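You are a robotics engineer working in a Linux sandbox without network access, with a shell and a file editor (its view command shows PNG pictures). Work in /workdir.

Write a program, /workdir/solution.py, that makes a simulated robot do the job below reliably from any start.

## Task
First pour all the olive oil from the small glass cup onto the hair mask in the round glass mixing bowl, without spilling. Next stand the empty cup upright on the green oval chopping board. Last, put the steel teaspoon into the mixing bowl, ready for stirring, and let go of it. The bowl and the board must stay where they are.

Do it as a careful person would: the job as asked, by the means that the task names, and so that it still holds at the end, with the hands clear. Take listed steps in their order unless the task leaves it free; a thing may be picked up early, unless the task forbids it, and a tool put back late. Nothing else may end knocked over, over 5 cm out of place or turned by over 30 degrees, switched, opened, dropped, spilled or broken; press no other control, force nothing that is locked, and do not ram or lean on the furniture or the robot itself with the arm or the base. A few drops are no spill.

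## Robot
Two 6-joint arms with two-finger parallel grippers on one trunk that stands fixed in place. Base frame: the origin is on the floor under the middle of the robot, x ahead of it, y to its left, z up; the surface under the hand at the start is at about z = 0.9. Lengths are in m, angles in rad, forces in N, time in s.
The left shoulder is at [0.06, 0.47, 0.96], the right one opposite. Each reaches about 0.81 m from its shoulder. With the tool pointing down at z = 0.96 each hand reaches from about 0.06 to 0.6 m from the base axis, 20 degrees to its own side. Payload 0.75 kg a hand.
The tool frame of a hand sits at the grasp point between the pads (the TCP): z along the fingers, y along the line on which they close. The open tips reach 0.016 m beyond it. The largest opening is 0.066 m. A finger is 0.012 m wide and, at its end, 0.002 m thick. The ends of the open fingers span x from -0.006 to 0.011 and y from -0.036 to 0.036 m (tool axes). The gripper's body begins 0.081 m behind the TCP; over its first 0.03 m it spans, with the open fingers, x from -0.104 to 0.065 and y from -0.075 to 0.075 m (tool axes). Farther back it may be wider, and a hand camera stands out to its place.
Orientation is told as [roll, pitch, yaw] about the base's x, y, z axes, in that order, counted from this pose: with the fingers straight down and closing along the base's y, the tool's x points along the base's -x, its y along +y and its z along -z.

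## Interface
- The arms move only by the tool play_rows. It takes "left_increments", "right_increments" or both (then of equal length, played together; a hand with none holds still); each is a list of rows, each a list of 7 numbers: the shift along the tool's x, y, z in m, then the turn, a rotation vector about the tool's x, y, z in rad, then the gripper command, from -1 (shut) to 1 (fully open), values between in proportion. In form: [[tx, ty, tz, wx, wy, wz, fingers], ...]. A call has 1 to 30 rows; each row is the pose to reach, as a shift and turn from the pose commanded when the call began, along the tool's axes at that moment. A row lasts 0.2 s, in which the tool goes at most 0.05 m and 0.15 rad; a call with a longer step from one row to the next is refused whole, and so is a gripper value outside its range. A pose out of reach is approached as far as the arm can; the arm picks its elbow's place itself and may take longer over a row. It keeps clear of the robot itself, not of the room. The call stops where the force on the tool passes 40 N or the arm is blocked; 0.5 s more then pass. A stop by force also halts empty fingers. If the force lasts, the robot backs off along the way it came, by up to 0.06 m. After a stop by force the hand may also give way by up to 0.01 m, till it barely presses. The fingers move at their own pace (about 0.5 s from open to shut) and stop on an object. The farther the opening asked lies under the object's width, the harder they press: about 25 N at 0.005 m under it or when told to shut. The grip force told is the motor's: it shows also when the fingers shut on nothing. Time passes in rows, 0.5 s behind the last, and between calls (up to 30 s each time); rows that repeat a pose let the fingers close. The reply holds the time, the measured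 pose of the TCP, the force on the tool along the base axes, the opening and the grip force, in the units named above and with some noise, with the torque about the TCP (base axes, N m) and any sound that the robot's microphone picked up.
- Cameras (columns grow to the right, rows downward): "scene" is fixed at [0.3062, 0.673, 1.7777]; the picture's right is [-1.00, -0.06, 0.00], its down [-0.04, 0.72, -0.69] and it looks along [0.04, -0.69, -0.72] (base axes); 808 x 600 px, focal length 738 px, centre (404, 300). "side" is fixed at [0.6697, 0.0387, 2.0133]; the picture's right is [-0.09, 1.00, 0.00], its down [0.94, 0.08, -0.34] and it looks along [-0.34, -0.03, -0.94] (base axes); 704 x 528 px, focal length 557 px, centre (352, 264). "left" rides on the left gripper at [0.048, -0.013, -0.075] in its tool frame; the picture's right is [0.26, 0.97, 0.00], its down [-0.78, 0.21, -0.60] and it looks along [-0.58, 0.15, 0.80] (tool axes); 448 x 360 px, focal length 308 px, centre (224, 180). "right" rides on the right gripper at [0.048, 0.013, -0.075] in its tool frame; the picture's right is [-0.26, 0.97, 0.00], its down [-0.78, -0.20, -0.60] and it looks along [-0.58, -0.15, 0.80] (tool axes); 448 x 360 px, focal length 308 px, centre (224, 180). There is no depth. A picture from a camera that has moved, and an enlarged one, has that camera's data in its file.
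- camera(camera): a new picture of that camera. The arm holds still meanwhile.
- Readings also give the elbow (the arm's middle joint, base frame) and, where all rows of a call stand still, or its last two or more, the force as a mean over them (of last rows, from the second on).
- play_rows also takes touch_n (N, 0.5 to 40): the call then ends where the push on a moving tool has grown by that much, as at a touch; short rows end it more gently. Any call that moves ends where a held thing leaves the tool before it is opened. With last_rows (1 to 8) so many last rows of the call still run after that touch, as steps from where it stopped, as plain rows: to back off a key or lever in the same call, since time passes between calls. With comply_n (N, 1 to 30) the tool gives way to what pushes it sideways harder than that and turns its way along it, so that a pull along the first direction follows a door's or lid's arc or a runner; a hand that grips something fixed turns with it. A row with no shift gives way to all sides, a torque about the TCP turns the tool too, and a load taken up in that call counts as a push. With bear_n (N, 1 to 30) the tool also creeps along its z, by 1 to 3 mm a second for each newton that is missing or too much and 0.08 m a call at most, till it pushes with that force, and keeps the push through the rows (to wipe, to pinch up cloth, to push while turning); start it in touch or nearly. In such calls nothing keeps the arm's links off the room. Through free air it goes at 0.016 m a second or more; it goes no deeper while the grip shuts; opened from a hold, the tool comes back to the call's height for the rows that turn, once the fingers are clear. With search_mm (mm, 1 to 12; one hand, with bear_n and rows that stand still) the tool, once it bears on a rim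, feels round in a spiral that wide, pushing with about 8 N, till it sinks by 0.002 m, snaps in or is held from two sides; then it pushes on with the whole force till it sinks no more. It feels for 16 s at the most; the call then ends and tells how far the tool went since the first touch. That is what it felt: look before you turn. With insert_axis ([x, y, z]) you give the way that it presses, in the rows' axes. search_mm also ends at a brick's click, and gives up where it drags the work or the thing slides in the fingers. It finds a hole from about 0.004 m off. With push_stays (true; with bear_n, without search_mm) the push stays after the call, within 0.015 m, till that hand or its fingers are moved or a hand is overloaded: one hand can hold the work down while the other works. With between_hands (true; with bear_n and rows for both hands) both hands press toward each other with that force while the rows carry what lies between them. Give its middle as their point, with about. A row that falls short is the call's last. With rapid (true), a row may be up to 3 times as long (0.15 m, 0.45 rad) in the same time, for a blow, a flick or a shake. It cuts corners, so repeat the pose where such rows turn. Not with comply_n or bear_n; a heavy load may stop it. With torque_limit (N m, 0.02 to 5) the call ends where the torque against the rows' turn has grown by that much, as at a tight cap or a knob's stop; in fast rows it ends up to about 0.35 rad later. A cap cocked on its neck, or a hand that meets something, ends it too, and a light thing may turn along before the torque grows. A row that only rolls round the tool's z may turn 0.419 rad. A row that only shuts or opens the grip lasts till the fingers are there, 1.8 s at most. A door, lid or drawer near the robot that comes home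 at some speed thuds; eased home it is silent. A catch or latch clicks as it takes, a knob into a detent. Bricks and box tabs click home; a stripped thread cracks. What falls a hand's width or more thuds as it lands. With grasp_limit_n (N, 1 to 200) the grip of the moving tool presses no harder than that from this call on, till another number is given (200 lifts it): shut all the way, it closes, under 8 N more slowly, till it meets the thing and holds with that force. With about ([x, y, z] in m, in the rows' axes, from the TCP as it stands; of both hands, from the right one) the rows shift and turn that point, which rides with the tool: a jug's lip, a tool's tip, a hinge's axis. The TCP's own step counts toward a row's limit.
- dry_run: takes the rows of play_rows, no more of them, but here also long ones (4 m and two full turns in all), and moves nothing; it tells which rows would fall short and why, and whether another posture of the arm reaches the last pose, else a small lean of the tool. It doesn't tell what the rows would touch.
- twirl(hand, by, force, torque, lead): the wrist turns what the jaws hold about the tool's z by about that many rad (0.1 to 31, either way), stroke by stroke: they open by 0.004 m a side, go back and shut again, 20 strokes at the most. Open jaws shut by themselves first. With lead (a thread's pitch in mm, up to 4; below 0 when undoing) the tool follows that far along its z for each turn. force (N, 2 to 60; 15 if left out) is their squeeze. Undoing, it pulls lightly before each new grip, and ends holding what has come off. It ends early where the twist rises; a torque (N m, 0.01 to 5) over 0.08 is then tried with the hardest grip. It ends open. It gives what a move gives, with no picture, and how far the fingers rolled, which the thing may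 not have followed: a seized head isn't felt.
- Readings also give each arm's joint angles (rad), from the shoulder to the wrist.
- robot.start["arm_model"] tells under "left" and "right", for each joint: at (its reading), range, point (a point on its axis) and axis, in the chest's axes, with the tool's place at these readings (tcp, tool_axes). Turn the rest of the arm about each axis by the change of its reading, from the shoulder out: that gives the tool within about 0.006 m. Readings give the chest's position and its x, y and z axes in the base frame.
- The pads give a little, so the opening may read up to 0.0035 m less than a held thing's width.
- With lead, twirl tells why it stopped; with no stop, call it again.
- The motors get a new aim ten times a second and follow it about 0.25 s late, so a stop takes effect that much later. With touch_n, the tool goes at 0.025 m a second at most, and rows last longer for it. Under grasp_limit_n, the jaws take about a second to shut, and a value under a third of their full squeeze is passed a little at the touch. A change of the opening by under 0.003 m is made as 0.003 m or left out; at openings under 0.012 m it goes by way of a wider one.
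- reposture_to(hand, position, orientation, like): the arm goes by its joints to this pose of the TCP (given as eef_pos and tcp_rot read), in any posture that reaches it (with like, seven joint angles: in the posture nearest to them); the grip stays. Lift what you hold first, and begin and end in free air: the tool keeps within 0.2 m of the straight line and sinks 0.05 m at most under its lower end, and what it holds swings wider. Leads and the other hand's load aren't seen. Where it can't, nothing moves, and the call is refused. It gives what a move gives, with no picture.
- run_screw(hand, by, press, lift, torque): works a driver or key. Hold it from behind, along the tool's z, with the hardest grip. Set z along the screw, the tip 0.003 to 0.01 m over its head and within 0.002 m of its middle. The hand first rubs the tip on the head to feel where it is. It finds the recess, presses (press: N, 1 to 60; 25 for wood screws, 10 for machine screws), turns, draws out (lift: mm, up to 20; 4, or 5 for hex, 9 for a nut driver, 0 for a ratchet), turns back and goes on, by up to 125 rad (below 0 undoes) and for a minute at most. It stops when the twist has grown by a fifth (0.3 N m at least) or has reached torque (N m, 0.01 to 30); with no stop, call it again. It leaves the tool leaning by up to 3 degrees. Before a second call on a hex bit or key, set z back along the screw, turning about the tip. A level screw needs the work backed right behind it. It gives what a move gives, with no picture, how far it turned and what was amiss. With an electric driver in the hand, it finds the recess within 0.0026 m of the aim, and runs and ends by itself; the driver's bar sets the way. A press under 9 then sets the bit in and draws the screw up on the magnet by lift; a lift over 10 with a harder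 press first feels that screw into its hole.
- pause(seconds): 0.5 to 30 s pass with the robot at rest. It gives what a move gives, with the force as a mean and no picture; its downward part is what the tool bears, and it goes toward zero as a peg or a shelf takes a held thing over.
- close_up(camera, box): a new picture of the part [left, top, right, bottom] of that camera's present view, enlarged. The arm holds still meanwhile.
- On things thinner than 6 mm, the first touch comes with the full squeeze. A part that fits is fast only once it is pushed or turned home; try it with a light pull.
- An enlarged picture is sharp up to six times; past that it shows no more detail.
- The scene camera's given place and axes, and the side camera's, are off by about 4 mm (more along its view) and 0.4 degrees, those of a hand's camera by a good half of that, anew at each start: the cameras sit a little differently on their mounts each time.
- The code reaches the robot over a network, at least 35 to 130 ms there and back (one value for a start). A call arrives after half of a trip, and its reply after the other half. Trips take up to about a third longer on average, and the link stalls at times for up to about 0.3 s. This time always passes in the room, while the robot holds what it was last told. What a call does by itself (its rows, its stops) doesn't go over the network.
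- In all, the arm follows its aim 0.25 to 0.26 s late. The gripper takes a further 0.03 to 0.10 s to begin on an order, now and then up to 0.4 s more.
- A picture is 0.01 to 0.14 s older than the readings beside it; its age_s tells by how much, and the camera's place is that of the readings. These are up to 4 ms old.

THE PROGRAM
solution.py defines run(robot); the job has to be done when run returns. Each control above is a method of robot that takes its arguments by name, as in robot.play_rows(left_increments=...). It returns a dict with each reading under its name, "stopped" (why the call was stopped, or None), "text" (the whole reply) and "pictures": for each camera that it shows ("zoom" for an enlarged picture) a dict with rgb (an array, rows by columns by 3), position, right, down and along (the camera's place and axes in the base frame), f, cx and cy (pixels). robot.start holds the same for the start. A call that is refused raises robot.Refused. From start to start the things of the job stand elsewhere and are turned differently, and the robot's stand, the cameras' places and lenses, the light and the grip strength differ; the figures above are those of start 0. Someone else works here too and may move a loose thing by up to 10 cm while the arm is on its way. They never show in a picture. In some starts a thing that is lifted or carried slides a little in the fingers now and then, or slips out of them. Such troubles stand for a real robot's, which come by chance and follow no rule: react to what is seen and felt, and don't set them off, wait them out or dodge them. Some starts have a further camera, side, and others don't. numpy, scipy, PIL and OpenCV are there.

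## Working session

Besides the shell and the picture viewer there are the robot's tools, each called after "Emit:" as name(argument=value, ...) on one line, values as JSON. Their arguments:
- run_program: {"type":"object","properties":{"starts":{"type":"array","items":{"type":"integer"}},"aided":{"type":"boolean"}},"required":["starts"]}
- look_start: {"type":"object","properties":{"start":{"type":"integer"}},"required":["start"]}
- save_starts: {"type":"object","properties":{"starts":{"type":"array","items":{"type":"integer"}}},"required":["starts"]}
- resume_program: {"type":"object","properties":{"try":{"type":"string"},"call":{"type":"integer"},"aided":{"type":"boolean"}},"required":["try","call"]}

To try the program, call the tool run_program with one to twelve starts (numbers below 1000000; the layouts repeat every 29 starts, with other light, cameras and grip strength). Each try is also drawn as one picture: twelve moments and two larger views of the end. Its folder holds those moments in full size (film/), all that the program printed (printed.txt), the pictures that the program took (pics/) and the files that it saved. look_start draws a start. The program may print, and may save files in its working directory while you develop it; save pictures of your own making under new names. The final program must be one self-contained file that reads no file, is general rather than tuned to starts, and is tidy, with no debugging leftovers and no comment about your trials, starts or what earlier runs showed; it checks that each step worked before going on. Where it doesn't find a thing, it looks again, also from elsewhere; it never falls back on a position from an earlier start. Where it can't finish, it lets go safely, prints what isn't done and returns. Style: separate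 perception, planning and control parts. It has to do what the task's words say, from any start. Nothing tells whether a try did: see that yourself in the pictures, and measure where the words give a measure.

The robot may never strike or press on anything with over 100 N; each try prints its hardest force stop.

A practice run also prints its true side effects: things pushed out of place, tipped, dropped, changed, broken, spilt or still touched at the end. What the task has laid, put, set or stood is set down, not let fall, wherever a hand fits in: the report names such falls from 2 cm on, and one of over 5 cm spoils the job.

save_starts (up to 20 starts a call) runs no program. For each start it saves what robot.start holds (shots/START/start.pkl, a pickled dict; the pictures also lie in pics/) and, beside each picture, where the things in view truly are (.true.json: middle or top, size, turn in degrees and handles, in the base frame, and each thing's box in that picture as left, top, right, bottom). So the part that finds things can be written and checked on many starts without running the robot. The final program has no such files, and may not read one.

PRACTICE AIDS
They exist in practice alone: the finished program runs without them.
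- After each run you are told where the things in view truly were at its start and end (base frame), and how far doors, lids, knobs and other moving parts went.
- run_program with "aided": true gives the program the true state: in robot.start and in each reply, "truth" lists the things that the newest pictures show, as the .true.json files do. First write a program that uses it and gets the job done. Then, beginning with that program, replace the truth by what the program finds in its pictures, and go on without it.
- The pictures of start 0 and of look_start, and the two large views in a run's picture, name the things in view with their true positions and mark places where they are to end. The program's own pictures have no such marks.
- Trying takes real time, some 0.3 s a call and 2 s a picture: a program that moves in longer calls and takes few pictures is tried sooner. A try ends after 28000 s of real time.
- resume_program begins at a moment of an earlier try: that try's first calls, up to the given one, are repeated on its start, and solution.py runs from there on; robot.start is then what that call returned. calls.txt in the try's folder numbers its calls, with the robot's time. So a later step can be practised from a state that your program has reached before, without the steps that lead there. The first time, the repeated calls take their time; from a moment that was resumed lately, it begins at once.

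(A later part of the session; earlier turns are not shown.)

Emit:
run_program(starts=[0,5,6,8,9], aided=true)

```text
start 0: the program ran to its end; ended at 208 s after 129 calls; force stops 0; side effects: none; picture: runs/009_start0/film.png
truly, at the start (base frame, m): small glass cup middle [0.392, 0.056, 0.925], turned -1.0 degrees; glass mixing bowl middle [0.424, -0.084, 0.936], turned 3.0 degrees; green chopping board top [0.485, 0.24, 0.905], turned 0.0 degrees; teaspoon middle [0.443, -0.383, 0.907], turned -7.0 degrees; probe thermometer middle [0.525, -0.64, 0.907], turned -90.0 degrees; piece of avocado middle [0.571, 0.516, 0.917], turned -150.0 degrees; piece of avocado middle [0.565, 0.563, 0.915], turned -70.0 degrees; inner ring knob middle [0.621, -0.444, 0.958], turned to 0.0 degrees (shut 0.0, open 150.0); oval chopping board middle [0.47, 0.238, 0.902], turned 0.0 degrees; piece of avocado middle [0.605, 0.545, 0.917], turned -15.0 degrees; side plate middle [0.6, 0.54, 0.91], turned -90.0 degrees; piece of avocado middle [0.622, 0.505, 0.917], turned 60.0 degrees; piece of avocado middle [0.614, 0.583, 0.919], turned 140.0 degrees; piece of avocado middle [0.646, 0.535, 0.917], turned -80.0 degrees; outer ring knob middle [0.591, -0.742, 0.958], turned to 0.0 degrees (shut 0.0, open 150.0); slice of banana middle [0.585, 0.713, 0.915], turned -11.0 degrees
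truly, at the end (base frame, m): small glass cup middle [0.475, 0.234, 0.93], turned -9.0 degrees; glass mixing bowl middle [0.421, -0.085, 0.936], turned 8.0 degrees; green chopping board top [0.485, 0.24, 0.905], turned 0.0 degrees; teaspoon middle [0.394, -0.362, 0.907], turned 135.0 degrees; probe thermometer middle [0.525, -0.64, 0.907], turned -90.0 degrees; piece of avocado middle [0.571, 0.516, 0.917], turned -150.0 degrees; piece of avocado middle [0.565, 0.563, 0.915], turned -70.0 degrees; inner ring knob middle [0.621, -0.444, 0.958], turned to 0.0 degrees (shut 0.0, open 150.0); oval chopping board middle [0.47, 0.238, 0.902], turned 0.0 degrees; piece of avocado middle [0.605, 0.545, 0.917], turned -15.0 degrees; side plate middle [0.6, 0.54, 0.91], turned -90.0 degrees; piece of avocado middle [0.622, 0.505, 0.917], turned 60.0 degrees; piece of avocado middle [0.614, 0.583, 0.919], turned 140.0 degrees; piece of avocado middle [0.646, 0.535, 0.917], turned -80.0 degrees; outer ring knob middle [0.591, -0.742, 0.958], turned to 0.0 degrees (shut 0.0, open 150.0)
truly, parts that move: inner ring knob turns from 0 (shut) to 150 (open) degrees: 0 at the start, 0 to 0 on the way, 0 at the end; outer ring knob turns from 0 (shut) to 150 (open) degrees: 0 at the start, 0 to 0 on the way, 0 at the end
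trouble at 87 the bowl is not where it was expected
trouble at 96 the bowl is not where it was expected
trouble at 105 the bowl is not where it was expected
trouble at 114 the bowl is not where it was expected
trouble at 123 the bowl is not where it was expected
trouble at 124 the spoon slipped out of the fingers
Not done (the bowl is not where it was expected): put the teaspoon into the bowl

start 5: the program ran to its end; ended at 260 s after 178 calls; force stops 0; side effects: none; picture: runs/009_start5/film.png
truly, at the start (base frame, m): small glass cup middle [0.43, 0.095, 0.925], turned 104.0 degrees; glass mixing bowl middle [0.446, -0.093, 0.936], turned 86.0 degrees; green chopping board top [0.485, 0.29, 0.905], turned 0.0 degrees; teaspoon middle [0.393, -0.262, 0.907], turned -144.0 degrees; probe thermometer middle [0.525, -0.59, 0.907], turned -90.0 degrees; oval chopping board middle [0.47, 0.288, 0.902], turned 0.0 degrees; piece of avocado middle [0.571, 0.566, 0.917], turned -150.0 degrees; inner ring knob middle [0.621, -0.394, 0.958], turned to 0.0 degrees (shut 0.0, open 150.0); piece of avocado middle [0.565, 0.613, 0.915], turned -70.0 degrees; side plate middle [0.6, 0.59, 0.91], turned -90.0 degrees; piece of avocado middle [0.605, 0.595, 0.917], turned -15.0 degrees; piece of avocado middle [0.622, 0.555, 0.917], turned 60.0 degrees; outer ring knob middle [0.591, -0.692, 0.958], turned to 0.0 degrees (shut 0.0, open 150.0); piece of avocado middle [0.614, 0.633, 0.919], turned 140.0 degrees; piece of avocado middle [0.646, 0.585, 0.917], turned -80.0 degrees
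truly, at the end (base frame, m): small glass cup middle [0.471, 0.28, 0.93], turned 137.0 degrees; glass mixing bowl middle [0.446, -0.093, 0.936], turned 86.0 degrees; green chopping board top [0.485, 0.29, 0.905], turned 0.0 degrees; teaspoon middle [0.399, -0.218, 0.907], turned -159.0 degrees; probe thermometer middle [0.525, -0.59, 0.907], turned -90.0 degrees; oval chopping board middle [0.47, 0.288, 0.902], turned 0.0 degrees; piece of avocado middle [0.571, 0.566, 0.917], turned -150.0 degrees; inner ring knob middle [0.621, -0.394, 0.958], turned to 0.0 degrees (shut 0.0, open 150.0); piece of avocado middle [0.565, 0.613, 0.915], turned -70.0 degrees; side plate middle [0.6, 0.59, 0.91], turned -90.0 degrees; piece of avocado middle [0.605, 0.595, 0.917], turned -15.0 degrees; outer ring knob middle [0.591, -0.692, 0.958], turned to 0.0 degrees (shut 0.0, open 150.0); piece of avocado middle [0.622, 0.555, 0.917], turned 60.0 degrees; piece of avocado middle [0.614, 0.633, 0.919], turned 140.0 degrees; piece of avocado middle [0.646, 0.585, 0.917], turned -80.0 degrees
truly, parts that move: inner ring knob turns from 0 (shut) to 150 (open) degrees: 0 at the start, 0 to 0 on the way, 0 at the end; outer ring knob turns from 0 (shut) to 150 (open) degrees: 0 at the start, 0 to 0 on the way, 0 at the end
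trouble at 82 the spoon slipped out of the fingers
trouble at 115 the bowl is not where it was expected
trouble at 127 the bowl is not where it was expected
trouble at 140 the bowl is not where it was expected
trouble at 153 the bowl is not where it was expected
Not done (the bowl is not where it was expected): put the teaspoon into the bowl

start 6: the program ran to its end; ended at 182 s after 126 calls; force stops 0; side effects: none; picture: runs/009_start6/film.png
truly, at the start (base frame, m): small glass cup middle [0.46, 0.139, 0.925], turned 87.0 degrees; glass mixing bowl middle [0.47, 0.0, 0.936], turned -90.0 degrees; green chopping board top [0.485, 0.34, 0.905], turned 0.0 degrees; teaspoon middle [0.308, -0.113, 0.907], turned -120.0 degrees; oval chopping board middle [0.47, 0.338, 0.902], turned 0.0 degrees; probe thermometer middle [0.525, -0.54, 0.907], turned -90.0 degrees; piece of avocado middle [0.571, 0.616, 0.917], turned -150.0 degrees; outer ring knob middle [0.591, -0.642, 0.958], turned to 0.0 degrees (shut 0.0, open 150.0); inner ring knob middle [0.621, -0.344, 0.958], turned to 0.0 degrees (shut 0.0, open 150.0); piece of avocado middle [0.565, 0.663, 0.915], turned -70.0 degrees; piece of avocado middle [0.622, 0.605, 0.917], turned 60.0 degrees; side plate middle [0.6, 0.64, 0.91], turned -90.0 degrees; piece of avocado middle [0.605, 0.645, 0.917], turned -15.0 degrees
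truly, at the end (base frame, m): small glass cup middle [0.473, 0.348, 0.93], turned 93.0 degrees; glass mixing bowl middle [0.47, 0.0, 0.936], turned -90.0 degrees; green chopping board top [0.485, 0.34, 0.905], turned 0.0 degrees; teaspoon middle [0.494, 0.025, 0.946], turned -133.0 degrees; probe thermometer middle [0.525, -0.54, 0.907], turned -90.0 degrees; oval chopping board middle [0.47, 0.338, 0.902], turned 0.0 degrees; outer ring knob middle [0.591, -0.642, 0.958], turned to 0.0 degrees (shut 0.0, open 150.0); piece of avocado middle [0.571, 0.616, 0.917], turned -150.0 degrees; inner ring knob middle [0.621, -0.344, 0.958], turned to 0.0 degrees (shut 0.0, open 150.0); piece of avocado middle [0.565, 0.663, 0.915], turned -70.0 degrees; piece of avocado middle [0.622, 0.605, 0.917], turned 60.0 degrees; side plate middle [0.6, 0.64, 0.91], turned -90.0 degrees; piece of avocado middle [0.605, 0.645, 0.917], turned -15.0 degrees
truly, parts that move: outer ring knob turns from 0 (shut) to 150 (open) degrees: 0 at the start, 0 to 0 on the way, 0 at the end; inner ring knob turns from 0 (shut) to 150 (open) degrees: 0 at the start, 0 to 0 on the way, 0 at the end; blender speed dial turns from 0 (shut) to 100 (open) degrees: 0 at the start, 0 to 0 on the way, 0 at the end
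trouble at 98 the bowl is not where it was expected
trouble at 108 the bowl is not where it was expected
Done: the oil is poured, the cup stands on the board, the teaspoon is in the bowl.

start 8: the program ran to its end; ended at 151 s after 93 calls; force stops 0; side effects: none; picture: runs/009_start8/film.png
truly, at the start (base frame, m): small glass cup middle [0.515, 0.102, 0.925], turned 10.0 degrees; glass mixing bowl middle [0.52, -0.05, 0.936], turned -90.0 degrees; green chopping board top [0.535, 0.29, 0.905], turned 0.0 degrees; teaspoon middle [0.431, -0.293, 0.907], turned -129.0 degrees; probe thermometer middle [0.575, -0.59, 0.907], turned -90.0 degrees; oval chopping board middle [0.52, 0.288, 0.902], turned 0.0 degrees; piece of avocado middle [0.621, 0.566, 0.917], turned -150.0 degrees; piece of avocado middle [0.615, 0.613, 0.915], turned -70.0 degrees; inner ring knob middle [0.671, -0.394, 0.958], turned to 0.0 degrees (shut 0.0, open 150.0); side plate middle [0.65, 0.59, 0.91], turned -90.0 degrees; piece of avocado middle [0.655, 0.595, 0.917], turned -15.0 degrees
truly, at the end (base frame, m): small glass cup middle [0.529, 0.283, 0.93], turned 22.0 degrees; glass mixing bowl middle [0.52, -0.05, 0.936], turned -90.0 degrees; green chopping board top [0.535, 0.29, 0.905], turned 0.0 degrees; teaspoon middle [0.56, -0.019, 0.951], turned -139.0 degrees; probe thermometer middle [0.575, -0.59, 0.907], turned -90.0 degrees; oval chopping board middle [0.52, 0.288, 0.902], turned 0.0 degrees; piece of avocado middle [0.621, 0.566, 0.917], turned -150.0 degrees; piece of avocado middle [0.615, 0.613, 0.915], turned -70.0 degrees; inner ring knob middle [0.671, -0.394, 0.958], turned to 0.0 degrees (shut 0.0, open 150.0); side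 plate middle [0.65, 0.59, 0.91], turned -90.0 degrees; piece of avocado middle [0.655, 0.595, 0.917], turned -15.0 degrees
truly, parts that move: inner ring knob turns from 0 (shut) to 150 (open) degrees: 0 at the start, 0 to 0 on the way, 0 at the end; blender speed dial turns from 0 (shut) to 100 (open) degrees: 0 at the start, 0 to 0 on the way, 0 at the end
Done: the oil is poured, the cup stands on the board, the teaspoon is in the bowl.

start 9: the program ran to its end; ended at 256 s after 162 calls; force stops 0; side effects: none; picture: runs/009_start9/film.png
truly, at the start (base frame, m): small glass cup middle [0.488, 0.11, 0.925], turned 21.0 degrees; glass mixing bowl middle [0.476, -0.039, 0.936], turned 90.0 degrees; green chopping board top [0.535, 0.29, 0.905], turned 0.0 degrees; teaspoon middle [0.533, -0.318, 0.907], turned -162.0 degrees; probe thermometer middle [0.575, -0.59, 0.907], turned -90.0 degrees; oval chopping board middle [0.52, 0.288, 0.902], turned 0.0 degrees; piece of avocado middle [0.621, 0.566, 0.917], turned -150.0 degrees; piece of avocado middle [0.615, 0.613, 0.915], turned -70.0 degrees; inner ring knob middle [0.671, -0.394, 0.958], turned to 0.0 degrees (shut 0.0, open 150.0); side plate middle [0.65, 0.59, 0.91], turned -90.0 degrees; piece of avocado middle [0.655, 0.595, 0.917], turned -15.0 degrees; piece of avocado middle [0.672, 0.555, 0.917], turned 60.0 degrees
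truly, at the end (base frame, m): small glass cup middle [0.517, 0.292, 0.93], turned 18.0 degrees; glass mixing bowl middle [0.476, -0.039, 0.936], turned 90.0 degrees; green chopping board top [0.535, 0.29, 0.905], turned 0.0 degrees; teaspoon middle [0.528, -0.314, 0.907], turned -164.0 degrees; probe thermometer middle [0.575, -0.59, 0.907], turned -90.0 degrees; oval chopping board middle [0.52, 0.288, 0.902], turned 0.0 degrees; piece of avocado middle [0.621, 0.566, 0.917], turned -150.0 degrees; piece of avocado middle [0.615, 0.613, 0.915], turned -70.0 degrees; inner ring knob middle [0.671, -0.394, 0.958], turned to 0.0 degrees (shut 0.0, open 150.0); side plate middle [0.65, 0.59, 0.91], turned -90.0 degrees; piece of avocado middle [0.655, 0.595, 0.917], turned -15.0 degrees
truly, parts that move: inner ring knob turns from 0 (shut) to 150 (open) degrees: 0 at the start, 0 to 0 on the way, 0 at the end; blender speed dial turns from 0 (shut) to 100 (open) degrees: 0 at the start, 0 to 0 on the way, 0 at the end; blender drive coupling turns from 0 (shut) to 360 (open) degrees: -0 at the start, -0 to -0 on the way, -0 at the end
trouble at 91 the bowl is not where it was expected
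trouble at 102 the bowl is not where it was expected
trouble at 113 the bowl is not where it was expected
trouble at 124 the bowl is not where it was expected
trouble at 135 the bowl is not where it was expected
Not done (the bowl is not where it was expected): put the teaspoon into the bowl
```

```bash
cd /workdir; ls; ls runs | tail -20; wc -l src/* dev/*
```

```text
dev
pics
runs
shots
solution.py
src
start0
005_start2
005_start4
005_start6
005_start8
006_start0
006_start1
006_start2
007_start2
007_start7
008_start0
008_start1
008_start10
008_start3
008_start4
008_start5
009_start0
009_start5
009_start6
009_start8
009_start9
      98 src/a_geometry.py
     289 src/b_perception.py
     238 src/c_planning.py
     103 src/d_control.py
     274 src/e_task.py
    3055 dev/a.png
    7477 dev/b.png
     135 dev/base.py
       7 dev/build.sh
      21 dev/camerr.py
      72 dev/coarse.py
      20 dev/col.py
      17 dev/common.py
      25 dev/data.py
      41 dev/devwrap.py
       8 dev/ed.py
      40 dev/exp1.py
      44 dev/exp2.py
      38 dev/exp3.py
      25 dev/logger.py
   16255 dev/m_scene_0.png
   16501 dev/m_scene_16.png
   11046 dev/m_side_0.png
      11 dev/mont.py
       8 dev/o1.txt
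     163 dev/percept.py
      21 dev/reach.py
      25 dev/rep.py
      21 dev/show.py
      14 dev/summ.py
    3468 dev/t.png
      17 dev/t_acc.py
      19 dev/t_bs.py
      17 dev/t_cal.py
      16 dev/t_coarse.py
      13 dev/t_cup.py
      15 dev/t_false.py
      14 dev/t_find.py
      16 dev/t_held.py
      26 dev/t_plan.py
      24 dev/t_sp.py
      10 dev/tile.py
      34 dev/view.py
   59781 total
```

```bash
cd /workdir; cat src/a_geometry.py src/b_perception.py
```

```text
"""Pour the oil from the cup into the bowl, stand the cup on the board, put the teaspoon into the bowl.

The fixed cameras tell roughly where things are. The arms' readings are too inexact to act on that,
so each hand then finds its target with its own camera and looks again from close by.
The left hand takes the cup by its rim; the right hand takes the spoon by its handle.
"""
from collections import namedtuple
from itertools import product

import cv2
import numpy as np
from scipy.spatial.transform import Rotation

# ======================================================================================
# Geometry. A pose is a 4 x 4 matrix; a thing's origin is the middle of its foot.
# ======================================================================================

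UP = np.array([0.0, 0.0, 1.0])
DOWN_AXES = np.diag([-1.0, 1.0, -1.0])

TABLE_Z = 0.9
CUP_HEIGHT, CUP_RIM, CUP_FOOT, CUP_FLARE = 0.051, 0.0381, 0.026, 0.11
BOWL_HEIGHT, BOWL_RIM, BOWL_FLOOR = 0.071, 0.0818, 0.005
MASK_LEVEL, MASK_RADIUS = 0.035, 0.0655
BOARD_HEIGHT, BOARD_AXES = 0.005, (0.1715, 0.124)
# The spoon's edge as it lies on the counter, from the handle's end to the tip.
SPOON_X = [-0.070, -0.067, -0.058, -0.040, -0.020, 0.0, 0.018, 0.024, 0.028, 0.035, 0.045, 0.055, 0.064, 0.070]
SPOON_Y = [0.0015, 0.004, 0.0045, 0.004, 0.0033, 0.0026, 0.0021, 0.003, 0.009, 0.0132, 0.0145, 0.013, 0.009, 0.002]
SPOON_Z = [0.0025, 0.002, 0.0012, 0.003, 0.0068, 0.0105, 0.013, 0.012, 0.011, 0.0105, 0.0105, 0.0105, 0.0105, 0.0105]


def unit(v):
    return np.asarray(v, float) / np.linalg.norm(v)


def heading(angle):
    return np.array([np.cos(angle), np.sin(angle), 0.0])


def bearing(v):
    return np.arctan2(v[1], v[0])


def turn(vector):
    return Rotation.from_rotvec(vector).as_matrix()


def turn_vector(R):
    return Rotation.from_matrix(R).as_rotvec()


def pose(R, position):
    T = np.eye(4)
    T[:3, :3], T[:3, 3] = R, position
    return T


def pinned(R, point, place):
    """The pose with the axes R that puts its own point at the place."""
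    return pose(R, place - R @ point)


def shifted(T, shift):
    return pose(T[:3, :3], T[:3, 3] + shift)


def inverse(T):
    return np.linalg.inv(T)


def apply(T, points):
    return np.asarray(points) @ T[:3, :3].T + T[:3, 3]


def blend(A, B, s):
    R = turn(s * turn_vector(B[:3, :3] @ A[:3, :3].T)) @ A[:3, :3]
    return pose(R, A[:3, 3] + s * (B[:3, 3] - A[:3, 3]))


def distance(A, B):
    return np.linalg.norm(A[:3, 3] - B[:3, 3])


def angle(A, B):
    return np.linalg.norm(turn_vector(A[:3, :3].T @ B[:3, :3]))


def upright(T, height=0.0, yaw=None):
    """The pose set level about its point at this height."""
    yaw = bearing(T[:3, 0]) if yaw is None else yaw
    return pinned(turn(yaw * UP), height * UP, apply(T, height * UP))


def circle(radius, z, n):
    a = np.arange(n) * 2 * np.pi / n
    return np.column_stack([radius * np.cos(a), radius * np.sin(a), np.full(n, z)])


# ======================================================================================
# Perception: colours propose where a thing is, its outline confirms and measures it.
# ======================================================================================

WORK_LOW, WORK_HIGH = (0.15, -0.7), (0.85, 0.65)
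# How far off a first guess may be, in x, y, z and about x, y, z.
FIXED_SPREAD = (0.005, 0.005, 0.002, 0.005, 0.005, 0.05)
HAND_SPREAD = (0.01, 0.01, 0.01, 0.04, 0.04, 0.06)
CLOSE_SPREAD = (0.005, 0.005, 0.004, 0.02, 0.02, 0.04)
HELD_SPREAD = (0.003, 0.0015, 0.003, 0.04, 0.08, 0.04)


def ramp(x, low, high):
    return np.clip((x - low) / (high - low), 0, 1)


def blur(image, sigma):
    return cv2.GaussianBlur(image, (0, 0), sigma)


def disc(radius):
    n = 2 * int(radius) + 1
    return cv2.getStructuringElement(cv2.MORPH_ELLIPSE, (n, n))


class View:
    """One picture with its camera; colours are given relative to the counter's own."""

    def __init__(self, picture, white=None):
        self.origin = np.array(picture["position"], float)
        self.axes = Rotation.from_matrix(np.array([picture[k] for k in ("right", "down", "along")]).T).as_matrix()
        self.f, self.middle = picture["f"], np.array([picture["cx"] - 0.5, picture["cy"] - 0.5])
        self.rgb = np.asarray(picture["rgb"], np.float32)
        self.rgb = self.rgb / (self._counter_colour() if white is None else white)

    def project(self, points):
        d = (np.asarray(points) - self.origin) @ self.axes
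        return self.middle + self.f * d[..., :2] / np.maximum(d[..., 2:], 1e-3)

    def colours(self, points):
        uv = self.project(points).astype(np.float32)
        return cv2.remap(self.rgb, uv[..., 0], uv[..., 1], cv2.INTER_LINEAR)

    def plan(self, low, high, z, step):
        """The colours seen on a level grid, and the grid's points."""
        xs, ys = np.arange(low[0], high[0], step), np.arange(low[1], high[1], step)
        points = np.stack(np.broadcast_arrays(xs[:, None], ys[None, :], z), -1)
        return self.colours(points), points

    def facing(self, point, half, step):
        """The same picture as from a camera aimed at the point, with step metres a pixel there."""
        along = unit(point - self.origin)
        right = unit(np.cross(self.axes[:, 1], along))
        down = np.cross(along, right)
        n = int(half / step)
        span = np.arange(-n, n + 1) * step
        rgb = self.colours(point + span[None, :, None] * right + span[:, None, None] * down)
        return View({"position": self.origin, "right": right, "down": down, "along": along, "rgb": rgb,
                     "f": np.linalg.norm(point - self.origin) / step, "cx": n + 0.5, "cy": n + 0.5}, np.float32(1))

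    def _counter_colour(self):
        px = self.plan(WORK_LOW, WORK_HIGH, TABLE_Z, 0.004)[0].reshape(-1, 3)
        px = px[(px.min(1) > 0.68 * px.max(1)) & (px.min(1) > 50)]
        if len(px) < 50:
            return np.float32(max(np.percentile(self.rgb, 75), 50))
        return np.median(px[px.sum(1) >= np.percentile(px.sum(1), 30)], axis=0)


def hidden(rgb, size):
    """Where the picture ends or shows something large and dark, as the robot is."""
    dark = cv2.morphologyEx((rgb.max(-1) < 0.42).astype(np.uint8), cv2.MORPH_OPEN, disc(size))
    return cv2.dilate(dark | (rgb.max(-1) == 0).astype(np.uint8), disc(3)) > 0


def hues(rgb):
    green = np.maximum(rgb[..., 1], 1e-3)
    return rgb[..., 0] / green, rgb[..., 2] / green


def mask_colour(rgb):
    """The mask's pale yellow, or the glare on it."""
    red, blue = hues(rgb)
    yellow = ramp(blue, 0.9, 0.78) * ramp(red, 0.88, 0.95)
    return np.maximum(yellow, 0.65 * ramp(rgb[..., 1], 1.12, 1.25))


def oil_colour(rgb):
    red, blue = hues(rgb)
    deep = np.maximum(ramp(blue, 0.5, 0.4), 0.8 * ramp(rgb[..., 1], 0.9, 0.8))
    return ramp(blue, 0.85, 0.7) * ramp(red, 0.86, 0.93) * deep


def board_colour(rgb):
    red, blue = hues(rgb)
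    return ramp(red, 0.93, 0.87) * ramp(blue, 0.92, 0.82)


def steel_colour(rgb):
    """What stands out from bare counter as a thin, dark or glittering thing."""
    grey = np.clip(rgb.mean(-1) * 160, 0, 255).astype(np.uint8)
    ground = cv2.medianBlur(grey, 45).astype(np.float32) + 1
    rough = cv2.morphologyEx(grey, cv2.MORPH_GRADIENT, disc(1)) / ground
    return np.maximum(ramp(np.abs(grey / ground - 1), 0.06, 0.25), ramp(rough, 0.12, 0.35)) * ramp(ground, 70, 100)


def ring(radius, z, n, eye=None, half_width=0.0):
    """Edge points and tangents of a circle, or of both sides of a round bead as the eye sees it."""
    points, tangents = circle(radius, z, n), np.cross(UP, circle(1, 0, n))
    if eye is None:
        return points, tangents
    side = np.cross(tangents, points - eye)
    side *= half_width / np.linalg.norm(side, axis=1, keepdims=True)
    return np.vstack([points + side, points - side]), np.vstack([tangents, tangents])


def cup_outline(eye):
    return ring(CUP_RIM, CUP_HEIGHT - 0.0012, 48, eye, 0.0012)


def bowl_outline(eye):
    parts = ring(BOWL_RIM, BOWL_HEIGHT - 0.002, 48, eye, 0.002), ring(MASK_RADIUS, MASK_LEVEL, 64)
    return tuple(np.vstack(part) for part in zip(*parts))


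def spoon_outline(eye):
    side = np.column_stack([SPOON_X, SPOON_Y, SPOON_Z])
    loop = np.vstack([side, side[::-1] * [1, -1, 1], side[:1]])
    way = np.concatenate([[0], np.cumsum(np.linalg.norm(np.diff(loop, axis=0), axis=1))])

    def at(s):
        return np.column_stack([np.interp(s % way[-1], way, loop[:, k]) for k in range(3)])

    s = np.linspace(0, way[-1], 110, endpoint=False)
    return at(s), (at(s + 0.001) - at(s - 0.001)) / 0.002


def handle_outline(eye):
    points, tangents = spoon_outline(eye)
    return points[points[:, 0] < 0.005], tangents[points[:, 0] < 0.005]


def oval(a, b):
    return lambda x, y: np.hypot(x / a, y / b) < 1


def spoon_shape(x, y):
    return (np.abs(x) < SPOON_X[-1]) & (np.abs(y) < np.interp(x, SPOON_X, SPOON_Y) + 0.001)


# A thing shows as a patch of a colour and shape at a level over the counter, searched for on a grid,
# and as an outline, fitted with step metres a pixel.
Patch = namedtuple("Patch", "colour shape radius level border yaws grid")
Kind = namedtuple("Kind", "name patch outline step")
CUP = Kind("cup", Patch(oil_colour, oval(0.028, 0.028), 0.04, 0.014, (0.006, 0.02), 1, 0.003), cup_outline, 0.0007)
BOWL = Kind("bowl", Patch(mask_colour, oval(0.064, 0.064), 0.085, MASK_LEVEL, (0.006, 0.02), 1, 0.004),
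            bowl_outline, 0.0012)
SPOON = Kind("spoon", Patch(steel_colour, spoon_shape, 0.072, 0.007, (0.005, 0.018), 72, 0.0015), spoon_outline, 0.0007)
BOARD = Kind("board", Patch(board_colour, oval(*BOARD_AXES), 0.172, BOARD_HEIGHT, (0.005, 0.04), 24, 0.005), None, None)
JUG = Kind("jug", Patch(mask_colour, oval(0.052, 0.052), 0.065, 0.068, (0.008, 0.02), 1, 0.004), None, None)
EMPTY_CUP = CUP._replace(patch=None)
HANDLE = SPOON._replace(patch=None, outline=handle_outline)


def candidates(view, patch, near=None, reach=0.15, count=3):
    """The places on the counter whose colours are most like the patch, as (likeness, pose)."""
    low, high = (WORK_LOW, WORK_HIGH) if near is None else (near[:2, 3] - reach, near[:2, 3] + reach)
    margin = patch.radius + patch.border[1]
    rgb, points = view.plan(np.subtract(low, margin), np.add(high, margin), TABLE_Z + patch.level, patch.grid)
    colour = np.where(hidden(rgb, 0.012 / patch.grid), 0.3, patch.colour(rgb)).astype(np.float32)
    n = int(margin / patch.grid)
    x, y = np.mgrid[-n:n + 1, -n:n + 1] * patch.grid
    yaws, scores = np.arange(patch.yaws) * 2 * np.pi / patch.yaws, []
    for a in yaws:
        body = patch.shape(np.cos(a) * x + np.sin(a) * y, np.cos(a) * y - np.sin(a) * x)
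        away = cv2.distanceTransform((~body).astype(np.uint8), cv2.DIST_L2, 5) * patch.grid
        around = (away > patch.border[0]) & (away < patch.border[1])
        stencil = (body / body.sum() - around / around.sum()).astype(np.float32)
        scores.append(cv2.matchTemplate(colour, stencil, cv2.TM_CCORR))
    score, yaw, points = np.max(scores, 0), yaws[np.argmax(scores, 0)], points[n:-n, n:-n]
    found = []
    for _ in range(count):
        i = np.unravel_index(score.argmax(), score.shape)
        found.append((float(score[i]), pose(turn(yaw[i] * UP), [*points[i][:2], TABLE_Z])))
        score[np.linalg.norm(points - points[i], axis=-1) < patch.radius] = -1
    return found


def edge_maps(rgb, unseen, directions=8):
    """For each direction, how sharply the picture changes along it."""
    smooth = blur(np.sqrt(rgb), 0.8)
    gx, gy = cv2.Sobel(smooth, -1, 1, 0) / 8, cv2.Sobel(smooth, -1, 0, 1) / 8
    maps = []
    for a in np.arange(directions) * np.pi / directions:
        c, s = np.float32(np.cos(a)), np.float32(np.sin(a))
        edge = np.maximum(np.abs(c * gx + s * gy) - 0.7 * np.abs(c * gy - s * gx), 0).max(-1)
        maps.append(np.where(unseen, 0, edge / (edge + 0.012)).astype(np.float32))
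    return maps


Fit = namedtuple("Fit", "pose score seen")


def fit_outline(view, kind, guess, spread, pivot=None):
    """The pose near the guess in which the thing's outline lies best on the picture's edges.

    The spread counts along and about the pivot's axes; by default these are the base's, at the outline's middle."""
    points, tangents = kind.outline(apply(inverse(guess), view.origin))
    points, tangents = apply(guess, points), tangents @ guess[:3, :3].T
    spread, middle = np.asarray(spread, float), points.mean(0)
    pivot = pose(np.eye(3), middle) if pivot is None else pivot
    arms = apply(inverse(pivot), points)
    half = 1.25 * np.linalg.norm(points - middle, axis=1).max() + 3 * spread[:3].max()
    patch = view.facing(middle, half, kind.step)
    unseen = hidden(patch.rgb, 7)
    maps = edge_maps(patch.rgb, unseen)
    size, start = len(unseen), patch.project(points)
    normals = (patch.project(points + 1e-4 * tangents) - start) @ [[0, 1], [-1, 0]]
    normals /= np.linalg.norm(normals, axis=1, keepdims=True)
    rows = np.float32(size * (np.round(np.arctan2(normals[:, 1], normals[:, 0]) / np.pi * len(maps)) % len(maps)))

    def pixels(changes):
        moved = apply(pivot, changes[:, None, :3] + arms @ turn(changes[:, 3:]).transpose(0, 2, 1))
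        return np.clip(patch.project(moved), 0, size - 1).astype(np.float32)

    def match(changes, stack):
        uv = pixels(changes)
        return cv2.remap(stack, uv[..., 0], uv[..., 1] + rows, cv2.INTER_LINEAR).mean(1)

    def merit(changes, stack):
        return match(changes, stack) - 0.0015 * ((changes / spread) ** 2).sum(1)

    jacobian = ((pixels(np.eye(6) * 1e-3) - start) * normals).sum(-1) / 1e-3
    random = np.random.default_rng(0)
    x = random.normal(size=(8000, 6)) * spread
    for sigma, keep in ((3.0, 80), (1.5, 40), (0.7, 15)):
        toll = 0.06 / (sigma + 0.3)
        stack = np.vstack([np.where(unseen, 0, blur(m, sigma) - blur(m, sigma + 4) - toll) for m in maps])
        shape = np.linalg.inv(jacobian @ jacobian.T / len(points) / sigma ** 2 + np.diag(2 / spread ** 2))
        x = x[np.argsort(-merit(x, stack))[:keep]]
        for scale in (1.0, 1.0, 0.7, 0.7, 0.5, 0.4, 0.3, 0.2):
            tries = x[:, None] + scale * random.normal(size=(keep, 24, 6)) @ np.linalg.cholesky(shape).T
            tries[:, 0] = x
            x = tries[np.arange(keep), merit(tries.reshape(-1, 6), stack).reshape(keep, -1).argmax(1)]
    best = x[merit(x, stack).argmax()]
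    u, v = np.round(pixels(best[None])[0]).astype(int).T
    seen = 1 - unseen[v, u].mean()
    score = (match(best[None], stack)[0] + toll * seen) / max(seen, 0.25)
    return Fit(pivot @ pose(turn(best[3:]), best[:3]) @ inverse(pivot) @ guess, float(score), seen)


def confirm(view, kind, guess, spread, pivot=None):
    """The thing's pose if the picture shows it close to the guess, else None."""
    fit = fit_outline(view, kind, guess, spread, pivot)
    return fit.pose if fit.score > 0.125 and fit.seen > 0.15 else None


Sighting = namedtuple("Sighting", "merit pose")


def find(view, kind, spread, near=None):
    """The best supported sighting of the thing, or None. Clear glass is found only near a given place."""
    if kind.patch:
        guesses = [(likeness, place) for likeness, place in candidates(view, kind.patch, near) if likeness > 0.25]
    else:
        guesses = [(0.5, shifted(near, [x, y, 0])) for x, y in product(np.linspace(-0.07, 0.07, 5), repeat=2)]
        spread = (0.015, 0.015, *spread[2:])
    sightings = []
    for likeness, place in guesses:
        fit = fit_outline(view, kind, place, spread) if kind.outline else Fit(place, 1, 1)
        merit = likeness * fit.score * min(fit.seen / 0.7, 1)
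        if fit.score > 0.12 and merit > (0.1 if kind is SPOON else 0.06):
            sightings.append(Sighting(merit, fit.pose))
    return max(sightings, key=lambda s: s.merit, default=None)


def find_jug(views, others):
    """The tall blender jug, which holds the same yellow as the other things given, or None."""
    found = [Sighting(*c) for view in views for c in candidates(view, JUG.patch, count=4)]
    found = [s for s in found if s.merit > 0.35 and all(distance(s.pose, other) > 0.13 for other in others)]
    return max(found, key=lambda s: s.merit).pose if found else None


def oil_share(view, cup):
    """How much of the cup's floor shows the colour of oil."""
    rgb = view.colours(apply(cup, np.array([circle(r, 0.006, 24) for r in (0.005, 0.01, 0.015, 0.02)])))
    shown = rgb.max(-1) > 0
    return float(oil_colour(rgb)[shown].sum() / max(shown.sum(), 1))
```

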